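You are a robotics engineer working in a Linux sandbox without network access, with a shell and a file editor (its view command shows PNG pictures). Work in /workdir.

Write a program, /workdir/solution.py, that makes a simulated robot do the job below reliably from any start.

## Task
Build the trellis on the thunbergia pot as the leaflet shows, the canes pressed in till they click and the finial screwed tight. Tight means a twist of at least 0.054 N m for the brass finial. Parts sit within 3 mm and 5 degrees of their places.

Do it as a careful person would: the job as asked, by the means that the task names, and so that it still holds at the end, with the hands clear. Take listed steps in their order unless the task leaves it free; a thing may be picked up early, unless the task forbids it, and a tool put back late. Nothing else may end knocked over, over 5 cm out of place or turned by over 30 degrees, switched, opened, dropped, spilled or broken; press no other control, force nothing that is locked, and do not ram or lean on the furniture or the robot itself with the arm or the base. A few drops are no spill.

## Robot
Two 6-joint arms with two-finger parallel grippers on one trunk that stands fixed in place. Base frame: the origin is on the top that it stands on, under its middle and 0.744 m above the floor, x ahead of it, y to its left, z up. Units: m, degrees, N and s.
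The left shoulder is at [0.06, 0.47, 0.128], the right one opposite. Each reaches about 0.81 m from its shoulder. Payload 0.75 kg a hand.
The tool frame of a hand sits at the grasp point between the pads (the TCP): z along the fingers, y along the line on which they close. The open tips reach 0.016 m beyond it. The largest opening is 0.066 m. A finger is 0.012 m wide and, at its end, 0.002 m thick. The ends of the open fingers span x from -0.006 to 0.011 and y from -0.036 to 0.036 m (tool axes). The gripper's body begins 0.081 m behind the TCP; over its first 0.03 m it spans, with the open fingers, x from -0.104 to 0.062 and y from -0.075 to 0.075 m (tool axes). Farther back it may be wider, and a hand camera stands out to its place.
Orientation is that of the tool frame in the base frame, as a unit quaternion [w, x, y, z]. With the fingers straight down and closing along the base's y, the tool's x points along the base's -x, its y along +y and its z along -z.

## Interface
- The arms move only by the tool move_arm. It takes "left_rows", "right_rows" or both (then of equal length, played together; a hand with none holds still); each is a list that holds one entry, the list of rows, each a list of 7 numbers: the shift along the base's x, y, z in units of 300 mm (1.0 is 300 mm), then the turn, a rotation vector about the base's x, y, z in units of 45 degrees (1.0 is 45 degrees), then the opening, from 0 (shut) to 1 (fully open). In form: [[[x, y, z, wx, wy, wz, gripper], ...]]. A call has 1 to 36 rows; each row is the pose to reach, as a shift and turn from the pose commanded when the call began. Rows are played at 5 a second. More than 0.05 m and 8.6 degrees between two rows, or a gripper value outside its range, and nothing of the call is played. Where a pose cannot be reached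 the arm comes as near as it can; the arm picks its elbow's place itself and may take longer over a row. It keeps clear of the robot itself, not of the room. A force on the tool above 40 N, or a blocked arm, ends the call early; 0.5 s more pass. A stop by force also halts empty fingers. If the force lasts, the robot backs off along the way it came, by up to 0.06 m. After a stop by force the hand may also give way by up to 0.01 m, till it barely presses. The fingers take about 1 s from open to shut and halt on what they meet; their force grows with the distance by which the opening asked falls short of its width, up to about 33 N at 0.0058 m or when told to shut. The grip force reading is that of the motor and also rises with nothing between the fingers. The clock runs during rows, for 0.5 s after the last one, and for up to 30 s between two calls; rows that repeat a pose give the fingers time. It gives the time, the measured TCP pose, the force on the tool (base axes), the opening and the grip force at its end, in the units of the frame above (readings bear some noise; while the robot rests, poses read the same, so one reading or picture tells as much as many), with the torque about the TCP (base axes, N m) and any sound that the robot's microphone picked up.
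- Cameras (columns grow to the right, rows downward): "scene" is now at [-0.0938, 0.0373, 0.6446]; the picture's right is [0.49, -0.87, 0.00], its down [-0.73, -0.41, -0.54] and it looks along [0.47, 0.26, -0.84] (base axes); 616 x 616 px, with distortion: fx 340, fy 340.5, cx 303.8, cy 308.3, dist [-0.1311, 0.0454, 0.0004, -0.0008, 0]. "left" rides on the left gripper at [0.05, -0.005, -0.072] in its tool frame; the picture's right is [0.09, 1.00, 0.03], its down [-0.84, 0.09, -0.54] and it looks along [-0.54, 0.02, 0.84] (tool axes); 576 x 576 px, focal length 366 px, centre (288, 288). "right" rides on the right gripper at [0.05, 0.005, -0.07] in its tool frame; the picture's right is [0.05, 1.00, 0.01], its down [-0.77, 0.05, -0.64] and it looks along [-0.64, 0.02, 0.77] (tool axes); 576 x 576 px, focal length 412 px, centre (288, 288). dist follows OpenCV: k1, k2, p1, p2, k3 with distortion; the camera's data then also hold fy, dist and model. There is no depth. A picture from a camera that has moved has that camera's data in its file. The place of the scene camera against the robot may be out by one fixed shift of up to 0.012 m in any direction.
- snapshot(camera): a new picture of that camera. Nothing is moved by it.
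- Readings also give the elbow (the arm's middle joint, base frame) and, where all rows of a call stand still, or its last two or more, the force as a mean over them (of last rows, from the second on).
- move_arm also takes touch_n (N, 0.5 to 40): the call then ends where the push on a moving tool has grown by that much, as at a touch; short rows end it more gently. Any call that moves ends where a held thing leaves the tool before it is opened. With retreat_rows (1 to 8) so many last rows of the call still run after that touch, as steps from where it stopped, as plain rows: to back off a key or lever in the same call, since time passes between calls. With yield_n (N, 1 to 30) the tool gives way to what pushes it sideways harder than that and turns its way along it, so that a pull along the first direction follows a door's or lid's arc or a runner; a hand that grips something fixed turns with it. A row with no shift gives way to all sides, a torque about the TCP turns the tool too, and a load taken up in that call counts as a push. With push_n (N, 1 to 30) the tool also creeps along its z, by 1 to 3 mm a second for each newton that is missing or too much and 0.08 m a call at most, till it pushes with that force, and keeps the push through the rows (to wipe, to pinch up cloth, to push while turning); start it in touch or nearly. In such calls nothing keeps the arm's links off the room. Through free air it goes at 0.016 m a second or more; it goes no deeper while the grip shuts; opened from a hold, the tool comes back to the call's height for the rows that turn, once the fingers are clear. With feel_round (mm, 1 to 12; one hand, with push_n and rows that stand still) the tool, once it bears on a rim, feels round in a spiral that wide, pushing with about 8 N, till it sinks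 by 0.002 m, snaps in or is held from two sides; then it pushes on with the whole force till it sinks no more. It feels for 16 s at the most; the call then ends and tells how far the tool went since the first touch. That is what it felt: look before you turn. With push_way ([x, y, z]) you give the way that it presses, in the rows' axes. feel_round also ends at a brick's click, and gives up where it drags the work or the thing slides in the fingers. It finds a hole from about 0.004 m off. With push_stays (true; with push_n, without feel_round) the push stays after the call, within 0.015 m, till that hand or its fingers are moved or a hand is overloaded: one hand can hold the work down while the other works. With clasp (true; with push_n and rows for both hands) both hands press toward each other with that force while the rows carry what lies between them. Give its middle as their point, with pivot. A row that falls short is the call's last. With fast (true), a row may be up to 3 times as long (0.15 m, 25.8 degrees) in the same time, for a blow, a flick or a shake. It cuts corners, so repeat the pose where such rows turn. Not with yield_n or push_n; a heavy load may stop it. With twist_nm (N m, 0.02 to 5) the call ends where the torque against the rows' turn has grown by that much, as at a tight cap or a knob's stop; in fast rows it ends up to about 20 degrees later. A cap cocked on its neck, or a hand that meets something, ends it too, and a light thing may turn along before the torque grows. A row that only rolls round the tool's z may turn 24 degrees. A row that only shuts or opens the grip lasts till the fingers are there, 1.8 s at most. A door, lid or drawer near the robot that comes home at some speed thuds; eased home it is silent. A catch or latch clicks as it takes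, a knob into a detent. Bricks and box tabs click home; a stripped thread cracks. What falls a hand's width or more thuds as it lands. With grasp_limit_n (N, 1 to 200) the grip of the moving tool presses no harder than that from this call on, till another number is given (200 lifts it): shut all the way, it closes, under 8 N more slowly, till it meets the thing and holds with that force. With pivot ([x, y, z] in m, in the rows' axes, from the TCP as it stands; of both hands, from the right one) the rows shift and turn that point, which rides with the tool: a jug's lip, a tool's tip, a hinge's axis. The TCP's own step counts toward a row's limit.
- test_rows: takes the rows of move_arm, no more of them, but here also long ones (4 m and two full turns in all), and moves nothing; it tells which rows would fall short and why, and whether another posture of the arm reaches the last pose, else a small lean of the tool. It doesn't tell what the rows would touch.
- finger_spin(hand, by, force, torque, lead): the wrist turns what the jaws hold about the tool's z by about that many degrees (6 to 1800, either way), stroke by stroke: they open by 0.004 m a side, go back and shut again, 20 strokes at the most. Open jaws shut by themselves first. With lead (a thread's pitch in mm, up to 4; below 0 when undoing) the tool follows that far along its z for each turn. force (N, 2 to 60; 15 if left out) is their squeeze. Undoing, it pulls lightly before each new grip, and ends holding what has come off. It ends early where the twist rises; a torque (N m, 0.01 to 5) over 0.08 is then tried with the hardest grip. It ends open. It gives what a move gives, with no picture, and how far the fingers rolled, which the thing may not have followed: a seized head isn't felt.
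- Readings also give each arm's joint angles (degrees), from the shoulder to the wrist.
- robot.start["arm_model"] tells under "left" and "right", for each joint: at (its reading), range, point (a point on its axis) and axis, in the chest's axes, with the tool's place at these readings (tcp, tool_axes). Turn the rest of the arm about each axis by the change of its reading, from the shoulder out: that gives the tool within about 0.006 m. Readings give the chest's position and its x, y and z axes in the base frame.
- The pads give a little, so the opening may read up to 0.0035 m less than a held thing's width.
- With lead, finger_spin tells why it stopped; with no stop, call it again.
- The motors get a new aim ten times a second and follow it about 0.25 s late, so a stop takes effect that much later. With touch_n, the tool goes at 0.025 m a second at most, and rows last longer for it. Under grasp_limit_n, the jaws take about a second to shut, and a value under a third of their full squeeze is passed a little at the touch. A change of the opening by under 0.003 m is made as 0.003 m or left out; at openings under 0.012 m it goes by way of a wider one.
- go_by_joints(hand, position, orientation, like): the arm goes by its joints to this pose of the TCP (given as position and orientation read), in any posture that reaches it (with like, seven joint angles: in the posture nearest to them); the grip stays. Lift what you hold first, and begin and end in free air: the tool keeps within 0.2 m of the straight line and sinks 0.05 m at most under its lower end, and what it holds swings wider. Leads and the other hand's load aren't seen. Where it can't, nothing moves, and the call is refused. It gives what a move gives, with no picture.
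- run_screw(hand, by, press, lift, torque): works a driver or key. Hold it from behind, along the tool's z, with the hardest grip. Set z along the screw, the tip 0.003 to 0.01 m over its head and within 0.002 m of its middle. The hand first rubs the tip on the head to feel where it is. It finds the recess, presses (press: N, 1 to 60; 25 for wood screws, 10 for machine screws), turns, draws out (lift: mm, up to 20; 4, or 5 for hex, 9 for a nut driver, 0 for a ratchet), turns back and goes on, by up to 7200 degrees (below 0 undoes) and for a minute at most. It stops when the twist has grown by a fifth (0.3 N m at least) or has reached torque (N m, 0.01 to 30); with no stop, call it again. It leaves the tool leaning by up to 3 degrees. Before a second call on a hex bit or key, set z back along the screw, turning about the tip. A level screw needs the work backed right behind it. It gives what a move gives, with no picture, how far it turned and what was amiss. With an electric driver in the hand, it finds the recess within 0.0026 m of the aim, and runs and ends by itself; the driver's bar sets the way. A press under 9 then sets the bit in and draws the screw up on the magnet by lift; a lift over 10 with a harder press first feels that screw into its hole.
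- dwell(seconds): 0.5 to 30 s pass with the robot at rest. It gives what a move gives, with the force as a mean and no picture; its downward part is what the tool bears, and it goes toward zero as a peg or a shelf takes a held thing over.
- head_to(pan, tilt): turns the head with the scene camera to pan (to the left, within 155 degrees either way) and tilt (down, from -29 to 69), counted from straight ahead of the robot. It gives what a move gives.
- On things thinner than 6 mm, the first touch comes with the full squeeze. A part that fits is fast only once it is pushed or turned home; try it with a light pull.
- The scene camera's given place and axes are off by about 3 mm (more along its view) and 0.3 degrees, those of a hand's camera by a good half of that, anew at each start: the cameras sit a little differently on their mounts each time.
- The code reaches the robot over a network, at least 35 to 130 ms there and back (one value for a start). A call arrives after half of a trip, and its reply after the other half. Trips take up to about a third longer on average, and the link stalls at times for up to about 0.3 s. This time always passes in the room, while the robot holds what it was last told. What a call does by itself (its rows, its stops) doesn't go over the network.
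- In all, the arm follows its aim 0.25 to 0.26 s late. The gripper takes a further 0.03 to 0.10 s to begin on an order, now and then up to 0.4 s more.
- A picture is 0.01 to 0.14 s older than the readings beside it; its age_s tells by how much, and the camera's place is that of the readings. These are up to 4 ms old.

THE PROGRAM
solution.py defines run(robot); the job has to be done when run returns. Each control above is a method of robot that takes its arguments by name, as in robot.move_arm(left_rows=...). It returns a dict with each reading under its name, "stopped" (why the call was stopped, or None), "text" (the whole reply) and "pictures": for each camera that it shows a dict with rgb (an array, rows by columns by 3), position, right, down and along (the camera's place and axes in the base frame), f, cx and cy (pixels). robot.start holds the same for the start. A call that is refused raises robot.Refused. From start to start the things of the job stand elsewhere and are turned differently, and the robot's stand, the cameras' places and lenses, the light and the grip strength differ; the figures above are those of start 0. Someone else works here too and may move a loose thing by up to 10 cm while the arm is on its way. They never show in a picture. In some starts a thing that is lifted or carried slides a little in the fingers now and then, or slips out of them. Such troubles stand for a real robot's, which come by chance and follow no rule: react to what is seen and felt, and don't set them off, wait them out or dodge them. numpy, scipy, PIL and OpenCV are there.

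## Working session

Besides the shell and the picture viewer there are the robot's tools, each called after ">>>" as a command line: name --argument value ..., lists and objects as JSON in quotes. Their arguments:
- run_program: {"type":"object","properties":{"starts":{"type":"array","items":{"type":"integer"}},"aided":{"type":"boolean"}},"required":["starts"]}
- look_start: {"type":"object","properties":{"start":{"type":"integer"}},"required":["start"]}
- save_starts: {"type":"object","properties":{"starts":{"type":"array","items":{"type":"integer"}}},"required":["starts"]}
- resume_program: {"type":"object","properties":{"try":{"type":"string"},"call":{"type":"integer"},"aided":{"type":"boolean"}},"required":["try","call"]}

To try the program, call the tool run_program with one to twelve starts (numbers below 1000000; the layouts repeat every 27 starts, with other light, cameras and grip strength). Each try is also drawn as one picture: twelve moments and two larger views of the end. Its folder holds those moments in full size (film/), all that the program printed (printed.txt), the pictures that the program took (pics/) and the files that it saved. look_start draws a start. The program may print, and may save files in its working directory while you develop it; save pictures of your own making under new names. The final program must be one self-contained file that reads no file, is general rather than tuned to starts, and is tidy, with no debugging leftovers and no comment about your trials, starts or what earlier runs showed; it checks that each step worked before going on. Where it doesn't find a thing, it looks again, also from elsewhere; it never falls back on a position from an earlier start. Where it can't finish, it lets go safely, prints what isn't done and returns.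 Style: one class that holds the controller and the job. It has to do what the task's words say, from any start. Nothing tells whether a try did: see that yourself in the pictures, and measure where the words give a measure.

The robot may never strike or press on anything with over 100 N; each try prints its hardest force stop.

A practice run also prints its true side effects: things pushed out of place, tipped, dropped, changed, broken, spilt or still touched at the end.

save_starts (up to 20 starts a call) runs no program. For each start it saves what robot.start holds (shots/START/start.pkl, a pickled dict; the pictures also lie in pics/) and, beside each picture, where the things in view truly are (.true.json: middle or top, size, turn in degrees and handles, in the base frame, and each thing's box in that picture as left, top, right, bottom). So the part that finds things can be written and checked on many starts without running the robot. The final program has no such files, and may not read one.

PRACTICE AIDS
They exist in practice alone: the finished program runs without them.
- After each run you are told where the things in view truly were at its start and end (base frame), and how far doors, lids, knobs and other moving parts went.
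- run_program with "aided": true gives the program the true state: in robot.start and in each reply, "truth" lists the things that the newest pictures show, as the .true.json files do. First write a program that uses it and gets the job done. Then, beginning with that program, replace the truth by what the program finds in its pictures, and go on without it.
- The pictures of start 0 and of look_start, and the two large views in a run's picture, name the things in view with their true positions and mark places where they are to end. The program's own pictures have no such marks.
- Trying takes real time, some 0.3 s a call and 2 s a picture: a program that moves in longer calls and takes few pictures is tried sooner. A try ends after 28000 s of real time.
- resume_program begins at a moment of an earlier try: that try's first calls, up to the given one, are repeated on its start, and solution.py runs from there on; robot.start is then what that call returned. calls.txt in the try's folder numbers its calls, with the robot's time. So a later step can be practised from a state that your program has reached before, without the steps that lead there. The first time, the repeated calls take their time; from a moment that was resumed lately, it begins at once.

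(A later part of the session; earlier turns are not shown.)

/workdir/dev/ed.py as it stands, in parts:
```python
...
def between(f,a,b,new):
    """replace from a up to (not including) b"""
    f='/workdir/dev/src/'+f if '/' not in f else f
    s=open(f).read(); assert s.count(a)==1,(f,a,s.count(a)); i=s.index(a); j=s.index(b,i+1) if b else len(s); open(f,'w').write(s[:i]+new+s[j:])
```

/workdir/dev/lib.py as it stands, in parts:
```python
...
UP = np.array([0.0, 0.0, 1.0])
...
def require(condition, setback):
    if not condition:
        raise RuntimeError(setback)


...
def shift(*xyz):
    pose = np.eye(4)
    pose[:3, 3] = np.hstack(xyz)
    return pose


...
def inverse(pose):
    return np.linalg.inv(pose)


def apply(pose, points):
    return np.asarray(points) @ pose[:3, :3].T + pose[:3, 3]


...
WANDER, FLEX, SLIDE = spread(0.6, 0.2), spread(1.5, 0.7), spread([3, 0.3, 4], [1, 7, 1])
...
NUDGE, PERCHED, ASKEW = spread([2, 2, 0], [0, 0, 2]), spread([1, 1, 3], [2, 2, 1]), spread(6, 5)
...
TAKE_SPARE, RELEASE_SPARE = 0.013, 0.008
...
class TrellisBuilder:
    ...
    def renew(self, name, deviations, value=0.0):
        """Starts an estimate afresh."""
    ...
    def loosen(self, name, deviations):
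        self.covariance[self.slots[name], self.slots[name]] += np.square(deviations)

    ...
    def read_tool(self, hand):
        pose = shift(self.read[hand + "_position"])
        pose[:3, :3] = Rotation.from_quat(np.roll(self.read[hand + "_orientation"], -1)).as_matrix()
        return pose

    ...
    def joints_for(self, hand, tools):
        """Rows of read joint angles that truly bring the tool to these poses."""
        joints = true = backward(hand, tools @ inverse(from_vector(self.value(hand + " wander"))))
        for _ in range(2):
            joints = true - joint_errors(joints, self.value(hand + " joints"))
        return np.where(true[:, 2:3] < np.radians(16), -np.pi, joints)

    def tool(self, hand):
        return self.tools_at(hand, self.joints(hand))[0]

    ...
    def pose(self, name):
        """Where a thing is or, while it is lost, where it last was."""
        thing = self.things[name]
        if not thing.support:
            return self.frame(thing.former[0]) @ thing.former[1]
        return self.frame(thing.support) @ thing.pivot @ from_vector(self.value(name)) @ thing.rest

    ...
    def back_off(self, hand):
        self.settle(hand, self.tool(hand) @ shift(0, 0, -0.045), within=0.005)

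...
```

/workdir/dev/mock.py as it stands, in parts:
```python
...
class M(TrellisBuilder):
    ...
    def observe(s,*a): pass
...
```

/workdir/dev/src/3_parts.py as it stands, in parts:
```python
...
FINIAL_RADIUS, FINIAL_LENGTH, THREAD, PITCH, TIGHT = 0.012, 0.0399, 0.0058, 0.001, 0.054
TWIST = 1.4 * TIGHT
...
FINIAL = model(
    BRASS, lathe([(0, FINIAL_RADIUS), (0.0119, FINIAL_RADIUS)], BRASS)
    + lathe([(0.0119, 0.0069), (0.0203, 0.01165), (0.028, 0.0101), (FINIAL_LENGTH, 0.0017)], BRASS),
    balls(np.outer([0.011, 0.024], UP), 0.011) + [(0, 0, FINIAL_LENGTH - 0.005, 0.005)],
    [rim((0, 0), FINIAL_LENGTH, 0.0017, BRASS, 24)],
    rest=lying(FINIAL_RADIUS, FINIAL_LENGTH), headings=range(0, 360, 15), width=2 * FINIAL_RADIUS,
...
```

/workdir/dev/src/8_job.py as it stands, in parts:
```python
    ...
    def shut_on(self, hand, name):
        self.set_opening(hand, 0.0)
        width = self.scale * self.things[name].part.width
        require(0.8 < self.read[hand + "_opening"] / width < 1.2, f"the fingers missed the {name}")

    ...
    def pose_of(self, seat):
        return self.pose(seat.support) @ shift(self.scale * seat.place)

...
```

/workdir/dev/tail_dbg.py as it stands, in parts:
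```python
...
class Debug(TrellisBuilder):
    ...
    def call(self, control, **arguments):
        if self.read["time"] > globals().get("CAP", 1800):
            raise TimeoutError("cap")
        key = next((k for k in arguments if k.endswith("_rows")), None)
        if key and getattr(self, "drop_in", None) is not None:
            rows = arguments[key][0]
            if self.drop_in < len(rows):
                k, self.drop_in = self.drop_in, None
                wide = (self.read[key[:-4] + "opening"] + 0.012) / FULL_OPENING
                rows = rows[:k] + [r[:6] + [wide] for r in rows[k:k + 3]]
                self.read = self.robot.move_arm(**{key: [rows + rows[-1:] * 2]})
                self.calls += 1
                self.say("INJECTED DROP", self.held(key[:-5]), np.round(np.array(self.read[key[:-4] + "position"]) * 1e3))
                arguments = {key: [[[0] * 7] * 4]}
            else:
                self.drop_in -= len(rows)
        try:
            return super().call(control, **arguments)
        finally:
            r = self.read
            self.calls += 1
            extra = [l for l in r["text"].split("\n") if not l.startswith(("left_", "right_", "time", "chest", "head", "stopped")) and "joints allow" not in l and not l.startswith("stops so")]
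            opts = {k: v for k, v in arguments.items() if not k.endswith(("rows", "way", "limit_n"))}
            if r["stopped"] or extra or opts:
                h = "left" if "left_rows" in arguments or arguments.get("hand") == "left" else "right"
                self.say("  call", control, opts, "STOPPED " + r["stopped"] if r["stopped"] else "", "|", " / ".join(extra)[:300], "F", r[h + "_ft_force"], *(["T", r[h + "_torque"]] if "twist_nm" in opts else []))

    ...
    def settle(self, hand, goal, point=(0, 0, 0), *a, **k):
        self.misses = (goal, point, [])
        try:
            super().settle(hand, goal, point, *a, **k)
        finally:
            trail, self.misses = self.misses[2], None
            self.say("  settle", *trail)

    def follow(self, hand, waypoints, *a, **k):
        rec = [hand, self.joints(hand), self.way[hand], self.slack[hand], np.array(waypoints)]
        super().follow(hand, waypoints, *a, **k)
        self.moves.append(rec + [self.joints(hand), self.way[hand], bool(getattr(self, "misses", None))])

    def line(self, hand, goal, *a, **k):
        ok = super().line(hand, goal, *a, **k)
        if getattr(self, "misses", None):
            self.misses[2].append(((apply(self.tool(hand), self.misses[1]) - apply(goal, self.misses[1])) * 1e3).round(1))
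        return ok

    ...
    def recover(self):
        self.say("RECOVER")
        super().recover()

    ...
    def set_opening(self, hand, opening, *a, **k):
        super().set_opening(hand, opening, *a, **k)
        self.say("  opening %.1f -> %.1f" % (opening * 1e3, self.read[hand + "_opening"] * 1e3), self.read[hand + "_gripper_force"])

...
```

```bash
cd /workdir/dev; cat mock.py; echo -----; cat tr.py mv.py last.py ed.py
```

```text
"""kinematic mock: plans the whole job on a layout with perfect knowledge"""
import sys,pickle,json,time
from lib import *
np.set_printoptions(suppress=True,precision=2,linewidth=200)
class Robot:
    class Refused(Exception): pass
class M(TrellisBuilder):
    def call(s,control,**a):
        s.read=dict(s.read,text='',stopped=None); s.ncalls+=1
        return s.read
    def set_tool(s,hand,q):
        t=forward(hand,q)[0][0]; s.read=dict(s.read); s.read[hand+'_position']=t[:3,3]; s.read[hand+'_orientation']=np.roll(Rotation.from_matrix(t[:3,:3]).as_quat(),1)
    def follow(s,hand,w,*a,**k):
        s.read['stopped']=None
        if 'twist_nm' in k: s.read['stopped']='torque'; s.put('finial','crown',s.pose_of(FINIAL_SEAT),np.zeros(6)); return
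        if len(w): s.set_tool(hand,w[-1])
        if s.opening[hand]>0: s.read[hand+'_opening']=s.opening[hand]
    def route(s,hand,goal):
        w=super().route(hand,goal); path=np.vstack([between(hand,a,b,.015) for a,b in zip([s.joints(hand),*w],w)])
        r=s.room(hand,path,s.posts(),max(s.opening[hand],s.read[hand+'_opening']),s.load(hand))
        if r.min()<0.003 and r.argmin()>0: s.out.append('[ROUTE %.0f at %d/%d]'%(r.min()*1e3,r.argmin(),len(r)))
        return w
    def set_opening(s,hand,o,*a,**k): s.opening[hand]=o; s.read[hand+'_opening']=max(o,s.grasp); s.grasp=0
    def shut_on(s,h,name,*a): s.grasp=s.scale*s.things[name].part.width; super().shut_on(h,name,*a)
    def reach_for(s,h,name,tool):
        super().reach_for(h,name,tool); a=inverse(tool)[:3,2]
        s.out.append('%s%s:%s%.0f(%.1f)'%(name[:2],'%.0f'%np.degrees(np.arctan2(a[0],-a[2])) if name=='finial' else '',h[0].upper(),180-lean(s.tool(h)),s.rate(h,s.tool(h)[None],s.posts(name),s.opening[h])[0]))
    def push(s,hand,force,*a,**k):
        n=s.held(hand)
        s.out.append(('>%.0f(%.1f)'%(180-lean(s.tool(hand)),s.rate(hand,s.tool(hand)[None],s.posts(),s.read[hand+'_opening']+.008)[0])) if n else 'p%s%.0f'%(hand[0].upper(),180-lean(s.tool(hand))))
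        s.clicked|=not n
    def look(s,c): return None
    def stroke(s,h,arc,most):
        if most>1: s.out.append('arc%d'%(12*len(arc)-12))
        s.put('finial','crown',s.pose_of(FINIAL_SEAT),np.zeros(6)); return [0. if most>1 else 1.]
    def measure(s,c,v,n): return True if v is None else super().measure(c,v,n)
    def observe(s,*a): pass
    def search(s,c,v):
        if v is None: return
        super().search(c,v)
        if not s.base('leaflet'): s.put('leaflet','table',shift(.54,.37,s.table),np.zeros(6))
        if s.rng:
            for n in ('pot','block','crown','hoop','finial'):
                for _ in range(20 if s.rng.random()<.4 else 0):
                    a=s.rng.random()*6.28; d=shift(np.array([np.cos(a),np.sin(a),0])*s.rng.uniform(.03,.1)); p=d@s.pose(n)
                    b=s.things[n].part.bulk; sup=s.things[n].support; s.things[n].support=None; po=s.posts()[1:]; s.things[n].support=sup
                    if (gaps(apply(s.sized(p),b[:,:3])*[1,1,0],po)-b[:,3]).min()>.01 and p[0,3]>-.1:
                        s.put(n,'table',p,ON_TABLE); s.extent=np.maximum(s.extent,FENCE_SIDES@s.middle(n)); s.out.append('moved-'+n); break
    def find(s,c,v,*a): return True if v is None else super().find(c,v,*a)
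def make(k,seed=0):
    r=Robot(); r.start=pickle.load(open(f'/workdir/shots/{k}/start.pkl','rb')); b=M(r); b.out=[]; b.ncalls=0; b.grasp=0; b.rng=np.random.default_rng(seed*100+k) if seed else None
    return b
if __name__=='__main__':
  for k in eval(sys.argv[1]):
    b=make(k,int(sys.argv[2]) if sys.argv[2:] else 0); t0=time.process_time()
    import io,contextlib; o=io.StringIO()
    with contextlib.redirect_stdout(o): b.build()
    b.out+=sorted({l[-50:] for l in o.getvalue().split('\n') if l.startswith('Setb')})
    import re; print(k,re.sub(r'(?:ca|ho|cr):(.)\d+\([01]\..\)>\d+\([01]\..\) (p.\d+ )?',r'\1',' '.join(b.out).replace(' >','>')),'%.0fs'%(time.process_time()-t0),flush=True)
-----
"""tr.py RUN_START a-b [a-b..] : trace lines by call number, compact;  tr.py RUN_START : setbacks"""
import sys,re,glob
run,st=sys.argv[1].split('_'); L=open(f'/workdir/runs/{int(run):03d}_start{st}/trace.txt').read().split('\n')
def short(l):
    l=re.sub(r'^\s*(\d+)\s+[\d.]+\s+',r'\1 ',l); l=re.sub(r'\s+',' ',l).replace('[ ','[').replace(' ]',']').replace('share ','').replace('surprise','s').replace('est-truth','e').replace('moved ','').replace('-0. ','0 ').replace('. ',' ').replace('.]',']')
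    return l.replace(' ok','').replace('left','L').replace('right','R').replace('call move_arm ','')[:330]
for r in sys.argv[2:]:
    a,b=map(int,r.split('-'))
    for l in L:
        m=re.match(r'\s*(\d+)\s',l)
        if m and a<=int(m[1])<=b and ' offset ' not in l and not ('scene' in l and ' ok ' in l and 'find' not in l): print(short(l))
    print('--')
"""mv.py RUN_START [names]: when things truly moved"""
import sys,pickle,numpy as np
run,st=sys.argv[1].split('_'); L=pickle.load(open(f'/workdir/runs/{int(run):03d}_start{st}/log.pkl','rb')); last={}
for e in L:
    for t in e[4] or []:
        if any(k in t['name'] for k in sys.argv[2:] or ('pot','block','leaflet')):
            v=np.r_[np.array(t['centre'])*1e3,t.get('yaw',t.get('turn',0)),t['tilt']].round().astype(int); c=pickle.loads(e[5])['calls']
            if t['name'] in last and abs(v-last[t['name']][0]).max()>1: print(t['name'],'calls %d-%d v%d'%(last[t['name']][1],c,e[0]),v-last[t['name']][0]); last[t['name']]=[v,c]
            last.setdefault(t['name'],[v,c])[1]=c
"""last.py RUN size starts.. : montage of the last picture of each"""
import sys,glob,cv2,numpy as np
ims=[]
for s in sys.argv[3:]:
    f=sorted(glob.glob('/workdir/runs/%03d_start%s/v*.jpg'%(int(sys.argv[1]),s)))[-1]; im=cv2.resize(cv2.imread(f),(int(sys.argv[2]),)*2,interpolation=cv2.INTER_CUBIC); cv2.putText(im,s,(5,25),0,.8,(0,255,255),2); ims.append(im)
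n=3 if len(ims)>4 else 2
ims+=[0*ims[0]]*(-len(ims)%n)
cv2.imwrite('m0.png',np.vstack([np.hstack(ims[i:i+n]) for i in range(0,len(ims),n)]))
def sub(f,a,b,n=1):
    f='/workdir/dev/src/'+f if '/' not in f else f
    s=open(f).read(); assert s.count(a)==n,(f,a,s.count(a)); open(f,'w').write(s.replace(a,b))
def between(f,a,b,new):
    """replace from a up to (not including) b"""
    f='/workdir/dev/src/'+f if '/' not in f else f
    s=open(f).read(); assert s.count(a)==1,(f,a,s.count(a)); i=s.index(a); j=s.index(b,i+1) if b else len(s); open(f,'w').write(s[:i]+new+s[j:])
```

```bash
cd /workdir/runs; for s in 0 6 9; do echo == $s; grep STROKE 029_start$s/trace.txt | sed 's/  */ /g' | cut -c1-150; done; ls 029_start0 | head -20 | tr '\n' ' '
```

```text
== 0
 360 661.3 STROKE most inf of 7 : 7 1 1 7 2 3 2 strayed [ 0.7 -0.1 -0.9]
 384 698.3 STROKE most 10 of 20 : 3 2 1 5 1 3 1 7 3 2 3 6 -2 5 3 5 2 4 3 6 strayed [ 0.2 0.4 -0.1]
 410 742.1 STROKE most 10 of 20 : 1 3 1 2 0 2 1 4 5 2 1 1 0 4 4 3 0 3 5 5 strayed [-0.7 -0.1 0. ]
 436 786.0 STROKE most 10 of 20 : 1 4 3 3 5 0 5 4 0 5 3 -1 4 3 3 2 4 1 -2 -1 strayed [ 0.6 0.2 -0.6]
 462 830.5 STROKE most 10 of 20 : 2 2 2 2 4 5 -1 -1 3 3 6 2 3 1 -1 3 1 5 2 3 strayed [ 0.3 1.3 -0.1]
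 488 874.1 STROKE most 10 of 20 : 4 3 3 3 5 4 1 4 2 -1 -1 0 1 2 6 2 2 -4 -1 -2 strayed [-0.6 -0.3 -0.3]
 516 921.0 STROKE most 10 of 20 : 2 2 5 5 3 2 -1 2 3 3 4 2 -1 3 4 6 3 5 4 0 strayed [ 1.5 -0.9 0.3]
 544 967.3 STROKE most 10 of 20 : 2 4 1 3 1 2 1 0 2 1 5 3 5 4 1 2 3 3 7 5 strayed [ 0.8 -0.4 0.4]
 570 1011.0 STROKE most 10 of 20 : 2 2 6 3 4 1 1 2 4 0 3 1 4 1 -2 4 6 -1 1 2 strayed [-0.1 -0.5 -0.6]
 592 1048.8 STROKE most 10 of 20 : 6 -4 5 2 3 0 3 -3 -2 3 1 2 5 9 10 19 strayed [-0.2 1.5 -0.3]
 599 1064.2 STROKE most 10 of 20 : 18 strayed [ 0.7 0.9 -0.1]
== 6
 428 784.0 STROKE most inf of 7 : -3 4 4 1 0 3 4 strayed [ 0.6 0.1 -0.3]
 454 822.7 STROKE most 11 of 20 : 1 3 2 4 4 2 4 1 2 3 3 0 6 3 1 2 3 1 5 5 strayed [0.4 0.8 0.3]
 482 867.8 STROKE most 11 of 20 : 2 -3 1 3 1 4 -1 1 1 0 2 4 6 6 2 2 2 6 4 2 strayed [ 0.5 -0.8 0.4]
 508 910.4 STROKE most 11 of 20 : 5 -1 4 2 1 3 7 1 0 4 3 3 2 1 6 6 1 2 1 2 strayed [ 2.2 -1.3 -1.3]
 534 953.8 STROKE most 11 of 20 : 0 1 3 1 0 1 -2 1 2 1 3 6 1 3 5 2 3 4 -1 3 strayed [ 0.2 0.1 -0.6]
 561 997.9 STROKE most 11 of 20 : 7 5 7 2 3 -3 4 1 5 5 0 2 1 4 3 2 -1 3 3 4 strayed [ 0.4 -0.3 -0.1]
 587 1040.3 STROKE most 11 of 20 : 4 -1 1 5 6 7 4 1 1 3 4 6 3 3 4 3 3 3 5 1 strayed [0.1 0.7 0.7]
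 613 1082.7 STROKE most 11 of 20 : 7 2 -3 4 1 -1 8 3 2 2 1 3 4 3 5 4 5 2 5 2 strayed [-0.5 0.6 0.1]
 641 1128.4 STROKE most 11 of 20 : 3 5 -1 4 4 -3 4 -4 -2 0 2 2 6 4 4 -1 3 8 0 3 strayed [-0.7 -0. 1.1]
 659 1159.8 STROKE most 11 of 20 : 5 3 5 6 5 9 4 3 5 5 12 strayed [-0.7 1.3 0.4]
 686 1200.6 STROKE most 11 of 20 : -3 4 2 -1 0 3 3 5 0 5 3 1 2 0 2 0 1 2 1 -2 strayed [0. 0.4 0.2]
 714 1245.7 STROKE most 11 of 20 : 3 0 2 2 4 4 1 3 -3 5 4 0 6 2 1 4 -1 7 9 18 strayed [ 2.6 -2.7 -0.5]
 721 1263.1 STROKE most 11 of 20 : 13 strayed [ 0.2 -0.1 -0.2]
== 9
 429 843.3 STROKE most inf of 7 : 1 -2 0 2 0 0 2 strayed [-0.2 -1.2 -2.1]
 443 865.9 STROKE most 8 of 9 : -3 4 2 1 2 -6 -4 5 -1 strayed [ 0.2 -0. 1.5]
 458 889.5 STROKE most 8 of 9 : -1 3 0 1 2 0 0 3 6 strayed [ 0.5 -0.4 -0.3]
 473 913.1 STROKE most 8 of 9 : 0 0 3 -1 3 2 -2 -1 5 strayed [ 0.3 -0.3 -0.2]
 488 937.0 STROKE most 8 of 9 : 0 4 0 4 2 5 5 3 -4 strayed [-0.4 -0.3 0.5]
 503 961.0 STROKE most 8 of 9 : 0 2 2 2 3 1 0 5 3 strayed [ 0.7 -0.1 -0.2]
 518 984.7 STROKE most 8 of 9 : 4 5 0 3 4 3 6 6 6 strayed [-0.5 -0.5 -0. ]
 533 1008.6 STROKE most 8 of 9 : -3 -3 1 0 1 0 -2 4 8 strayed [ 0.7 0.1 -0.5]
 548 1032.3 STROKE most 8 of 9 : -1 2 2 5 1 5 5 7 5 strayed [-0.8 -0.2 -0. ]
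 563 1056.8 STROKE most 8 of 9 : 2 -1 -1 3 2 6 3 4 6 strayed [-0.5 -0.1 0.2]
 578 1080.7 STROKE most 8 of 9 : -1 1 2 2 2 3 5 2 2 strayed [-0. 0.9 0.1]
 593 1104.6 STROKE most 8 of 9 : 1 -2 2 5 -2 7 4 5 8 strayed [-0.4 -0.4 -0.2]
 608 1128.5 STROKE most 8 of 9 : 0 2 5 4 0 5 4 4 0 strayed [-0.1 0.2 -0.4]
 626 1157.6 STROKE most 8 of 9 : 3 -1 -3 3 -1 3 1 4 8 strayed [-0.5 -0. 0.1]
 641 1181.5 STROKE most 8 of 9 : 2 -5 2 5 1 1 3 -3 4 strayed [-0.5 0.5 -0.2]
 656 1206.3 STROKE most 8 of 9 : 2 4 5 1 0 3 3 6 3 strayed [-1.2 -0.1 -0.1]
 671 1230.2 STROKE most 8 of 9 : 2 -2 6 4 4 3 5 2 6 strayed [-0.5 0.7 -0. ]
 686 1255.1 STROKE most 8 of 9 : 5 5 0 0 4 -1 -1 -3 0 strayed [1.1 0.5 0.3]
 701 1278.8 STROKE most 8 of 9 : 2 0 0 1 1 5 0 3 3 strayed [-0.7 -0.1 -0.4]
 716 1302.7 STROKE most 8 of 9 : 2 2 2 3 5 6 0 0 6 strayed [-1.1 -0.5 -0.3]
 732 1328.0 STROKE most 8 of 9 : 3 2 2 1 3 3 3 5 2 strayed [0.1 0. 0.2]
 744 1347.7 STROKE most 8 of 9 : 5 6 4 5 5 10 strayed [-0. 0.1 -0.4]
 759 1372.0 STROKE most 8 of 9 : 2 0 0 7 2 0 3 7 5 strayed [ 0.1 -0.4 0.1]
 766 1385.2 STROKE most 8 of 9 : 8 strayed [-0.5 -0.1 0.2]
 773 1395.4 STROKE most 8 of 9 : 7 14 strayed [ 1.6 0.7 -0.3]
calls.txt film film.png log.pkl moves.pkl pics printed.txt solution.py trace.txt v001.jpg v002.jpg v003.jpg v004.jpg v005.jpg v006.jpg v007.jpg v008.jpg v009.jpg v010.jpg v011.jpg 
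```

```bash
cd /workdir/dev; python3 last.py 30 616 1 5 11 14 17 22
```

```text
(no output)
```

View /workdir/dev/m0.png

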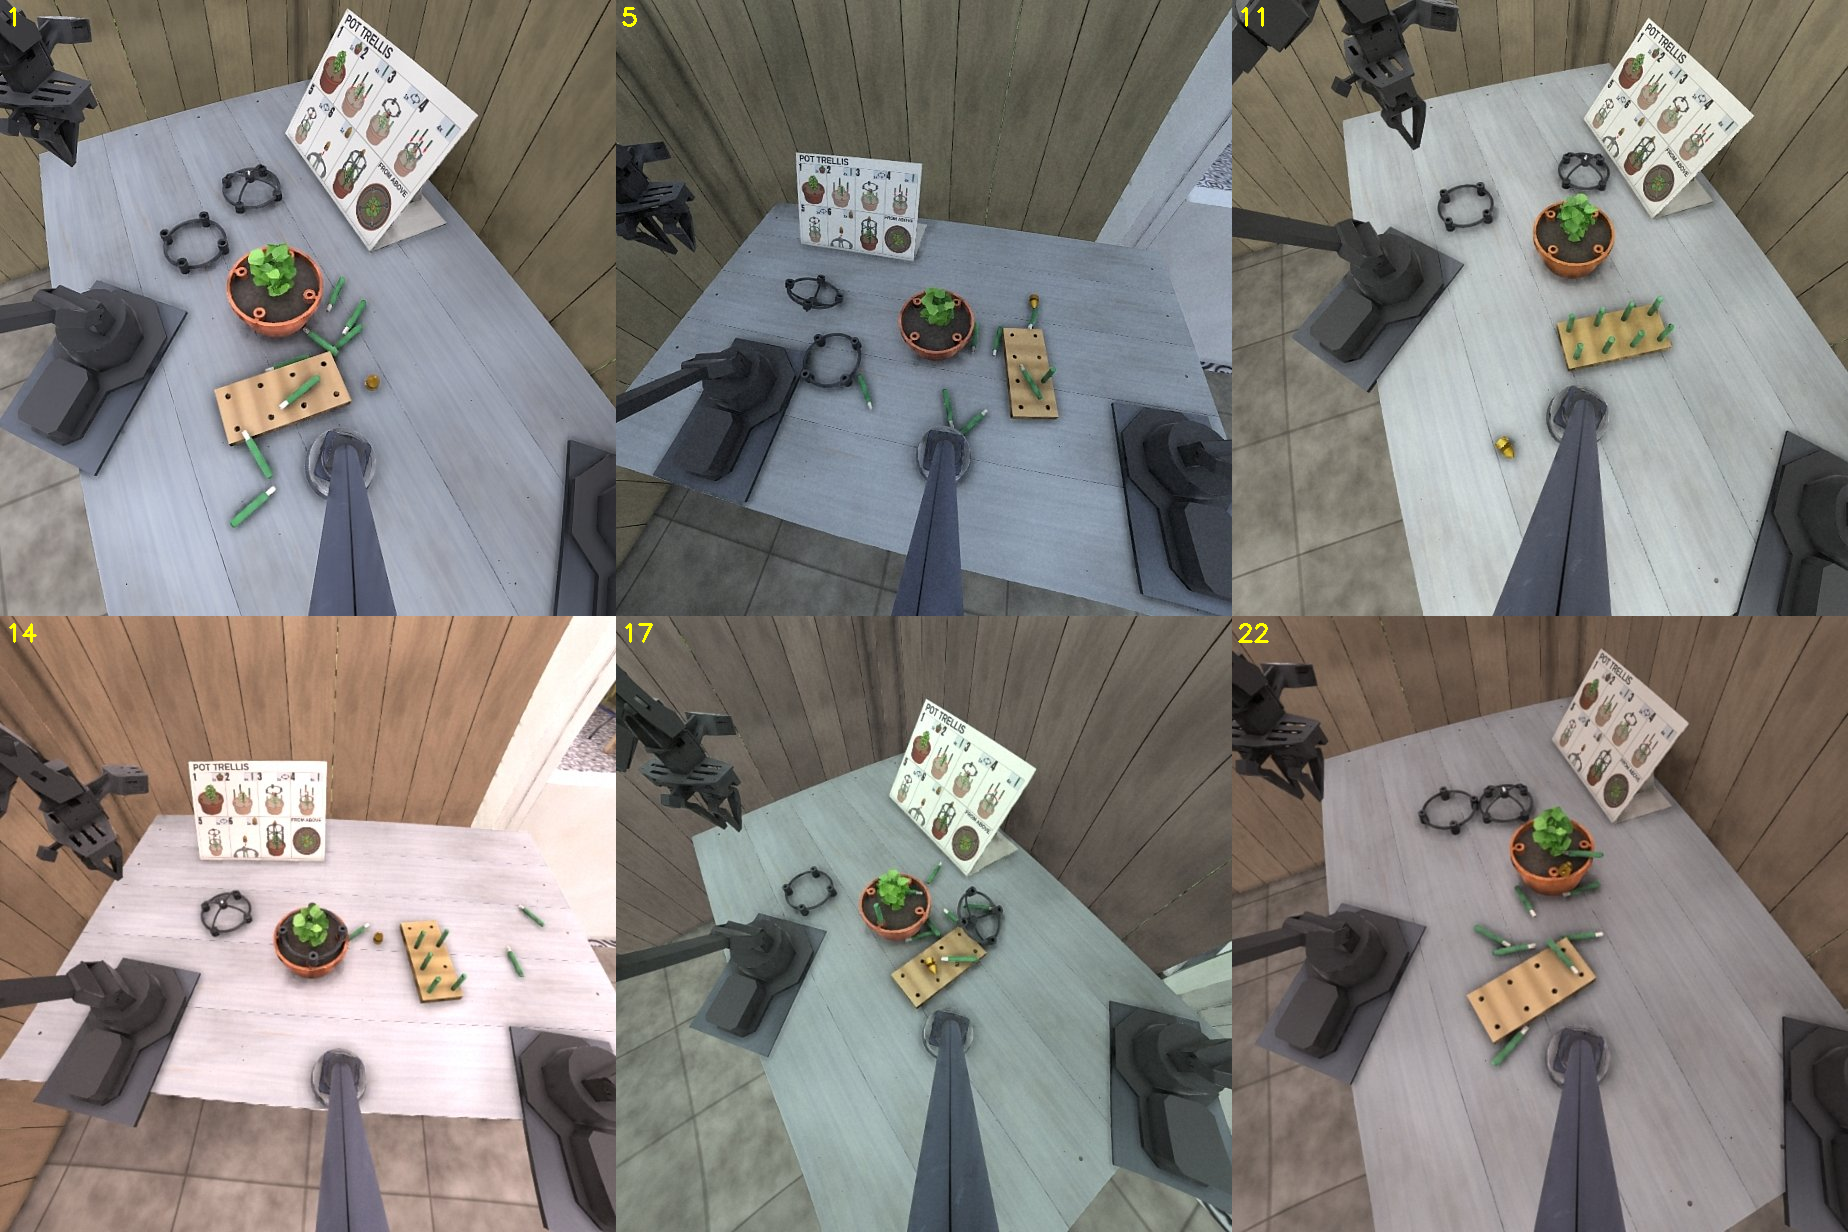

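```bash
cd /workdir/dev; cp -r src src_ctx7; cat > e7.py <<'EOF'
from ed import *
between('8_job.py','        twists = self.stroke(hand, arc[:8], np.inf)','    def recover(self):','''        idle = twists = self.stroke(hand, arc[:8], np.inf)
        screwed, tight = 0.0, 0
        while tight < 2:
            require(screwed < THREAD + 1.5 * PITCH, "the finial doesn't get tight")
            self.follow(hand, self.joints_for(hand, self.pose("finial") @ shift(0.004 * UP) @ arc[len(twists)::-1]))
            self.loosen("pot", NUDGE / 3)
            self.loosen("finial", PERCHED / 3)
            self.observe(hand, "finial", "crown")
            self.settle(hand, self.pose_of(seat) @ shift(max(0, THREAD - screwed) / 2 * UP) @ arc[0], within=0.001)
            self.shut_on(hand, "finial")
            most = np.median(idle) + TWIST
            twists = self.stroke(hand, arc, most)
            tight = 0 if twists[-1] <= most else tight + 1 if len(twists) < 3 else 1
            idle, screwed = idle + twists, screwed + len(twists) * PITCH / len(FINIAL.spins)
            self.set_opening(hand, self.scale * FINIAL.width + TAKE_SPARE)
        self.back_off(hand)

    def stroke(self, hand, arc, most):
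        """Goes along an arc in steps, till it strays or the twist at the wrist passes most; gives the twists."""
        def twist(readings):
            return readings[hand + "_torque"] @ -self.read_tool(hand)[:3, 2]

        self.renew(hand + " wander", WANDER)
        step, centre = inverse(arc[0]) @ arc[1], inverse(arc[0])[:3, 3]
        start, twists = apply(self.tool(hand), centre), []
        for _ in arc[1:]:
            self.line(hand, self.tool(hand) @ step)
            twists.append(twist(self.read))
            if twists[-1] > most - TIGHT / 2:
                twists[-1] = np.mean([twist(self.call("dwell", seconds=0.5)) for _ in range(6)])
            if twists[-1] > most or np.linalg.norm(apply(self.tool(hand), centre) - start) > 0.0035:
                break
        return twists

''')
EOF
python3 e7.py; sed -i 's/globals().get("CAP", 1800)/globals().get("CAP", 2200)/' tail_dbg.py; ./build.sh tail_dbg.py; OMP_NUM_THREADS=1 python3 mock.py "range(0,27,2)" > o0.txt 2>&1 & OMP_NUM_THREADS=1 python3 mock.py "range(1,27,2)" > o1.txt 2>&1; wait; cat o0.txt o1.txt | sort -n | cut -c1-220
```

```text
0 LLLLLLLLLLfi102:L12(1.5)>12(0.6) fi-50:L40(1.2)>50(0.4) fi-0:L0(0.9) arc84 22s
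1 LLLLLLLLLLfi-80:L10(1.5)>80(0.4) fi-0:L0(0.9) arc84 17s
2 LLLLLLLLLLfi-90:R0(1.5)>0(0.4) fi-50:L40(1.3)>50(0.4) fi-0:L0(1.1) arc84 23s
3 LLLLLLLLLLfi-70:R20(1.3)>70(1.5) fi-10:L10(1.6) arc84 15s
4 LLLLLLLLRLfi-60:R30(1.2)>60(1.0) fi-0:L0(1.1) arc84 17s
5 ca:R20(0.1)>20(2.0) pR20 LLRLRLLRLfi-60:R30(1.8)>60(0.5) fi-25:L25(1.0) arc84 22s
6 LLLLLLLLLLfi-60:L30(1.4)>60(0.4) fi-0:L0(1.0) arc84 16s
7 RLLRLRLLRLfi-60:R30(1.4)>60(0.4) fi-25:L25(0.8) arc84 20s
8 LLLLLLLLLLfi-80:R10(2.0)>80(2.0) fi-0:L0(0.7) arc84 16s
9 LLLRLRLLRLfi-70:R20(1.3)>70(0.4) fi-30:L30(0.8) arc84 20s
10 LLLLLLLLLLfi72:L18(2.7)>72(1.9) fi-0:L0(1.0) arc84 17s
11 LLLLLLLLLLfi-60:L30(1.5)>60(0.4) fi-0:L0(0.8) arc84 20s
12 RRRRLRRRRLfi-50:R40(1.5)>50(0.3) fi-35:R35(0.8) arc84 17s
13 LLLLLLLLLLfi-70:L20(1.4)>70(0.4) fi-0:L0(0.8) arc84 17s
14 LLRRLLLRRLfi-60:R30(1.8)>60(0.7) fi-5:L5(2.0) arc84 25s
15 RLLRLRLLRLfi-60:L30(2.0)>60(0.3) fi-0:L0(1.9) arc84 21s
16 LLLRLLLLRLfi72:L18(1.7)>72(0.8) fi-0:L0(1.4) arc84 24s
17 LLLLLLLLLLfi-80:R10(1.6)>80(1.1) fi-0:L0(1.0) arc84 16s
18 LLLLLLLLLLfi-80:L10(2.0)>80(0.4) fi-0:L0(1.0) arc84 16s
19 LLRRLLLRRLfi82:R8(1.6)>82(0.8) fi-20:L20(1.1) arc84 23s
20 LLLLLLLLLLfi-105:L19(2.7)>15(1.0) fi-50:L40(1.2)>50(0.3) fi-30:L30(1.1) arc84 23s
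21 LLLLLLLLLLfi-70:L20(1.2)>70(0.3) fi-30:L30(1.0) arc84 16s
22 LLLLLLLLLLfi92:L2(1.4)>92(1.0) fi-25:L25(0.8) arc84 20s
23 RLLRLRLLRLfi-50:R40(1.4)>50(0.5) fi-25:L25(1.0) arc84 20s
24 LLLLLLLLLLfi-80:R10(1.5)>80(0.5) fi-35:L35(1.1) arc84 18s
25 LLLLLLLLLLfi-60:L30(2.4)>60(0.6) fi-0:L0(0.9) arc84 19s
26 LLLLLLLLLLfi-70:L20(2.0)>70(1.4) fi-0:L0(1.1) arc84 17s
```

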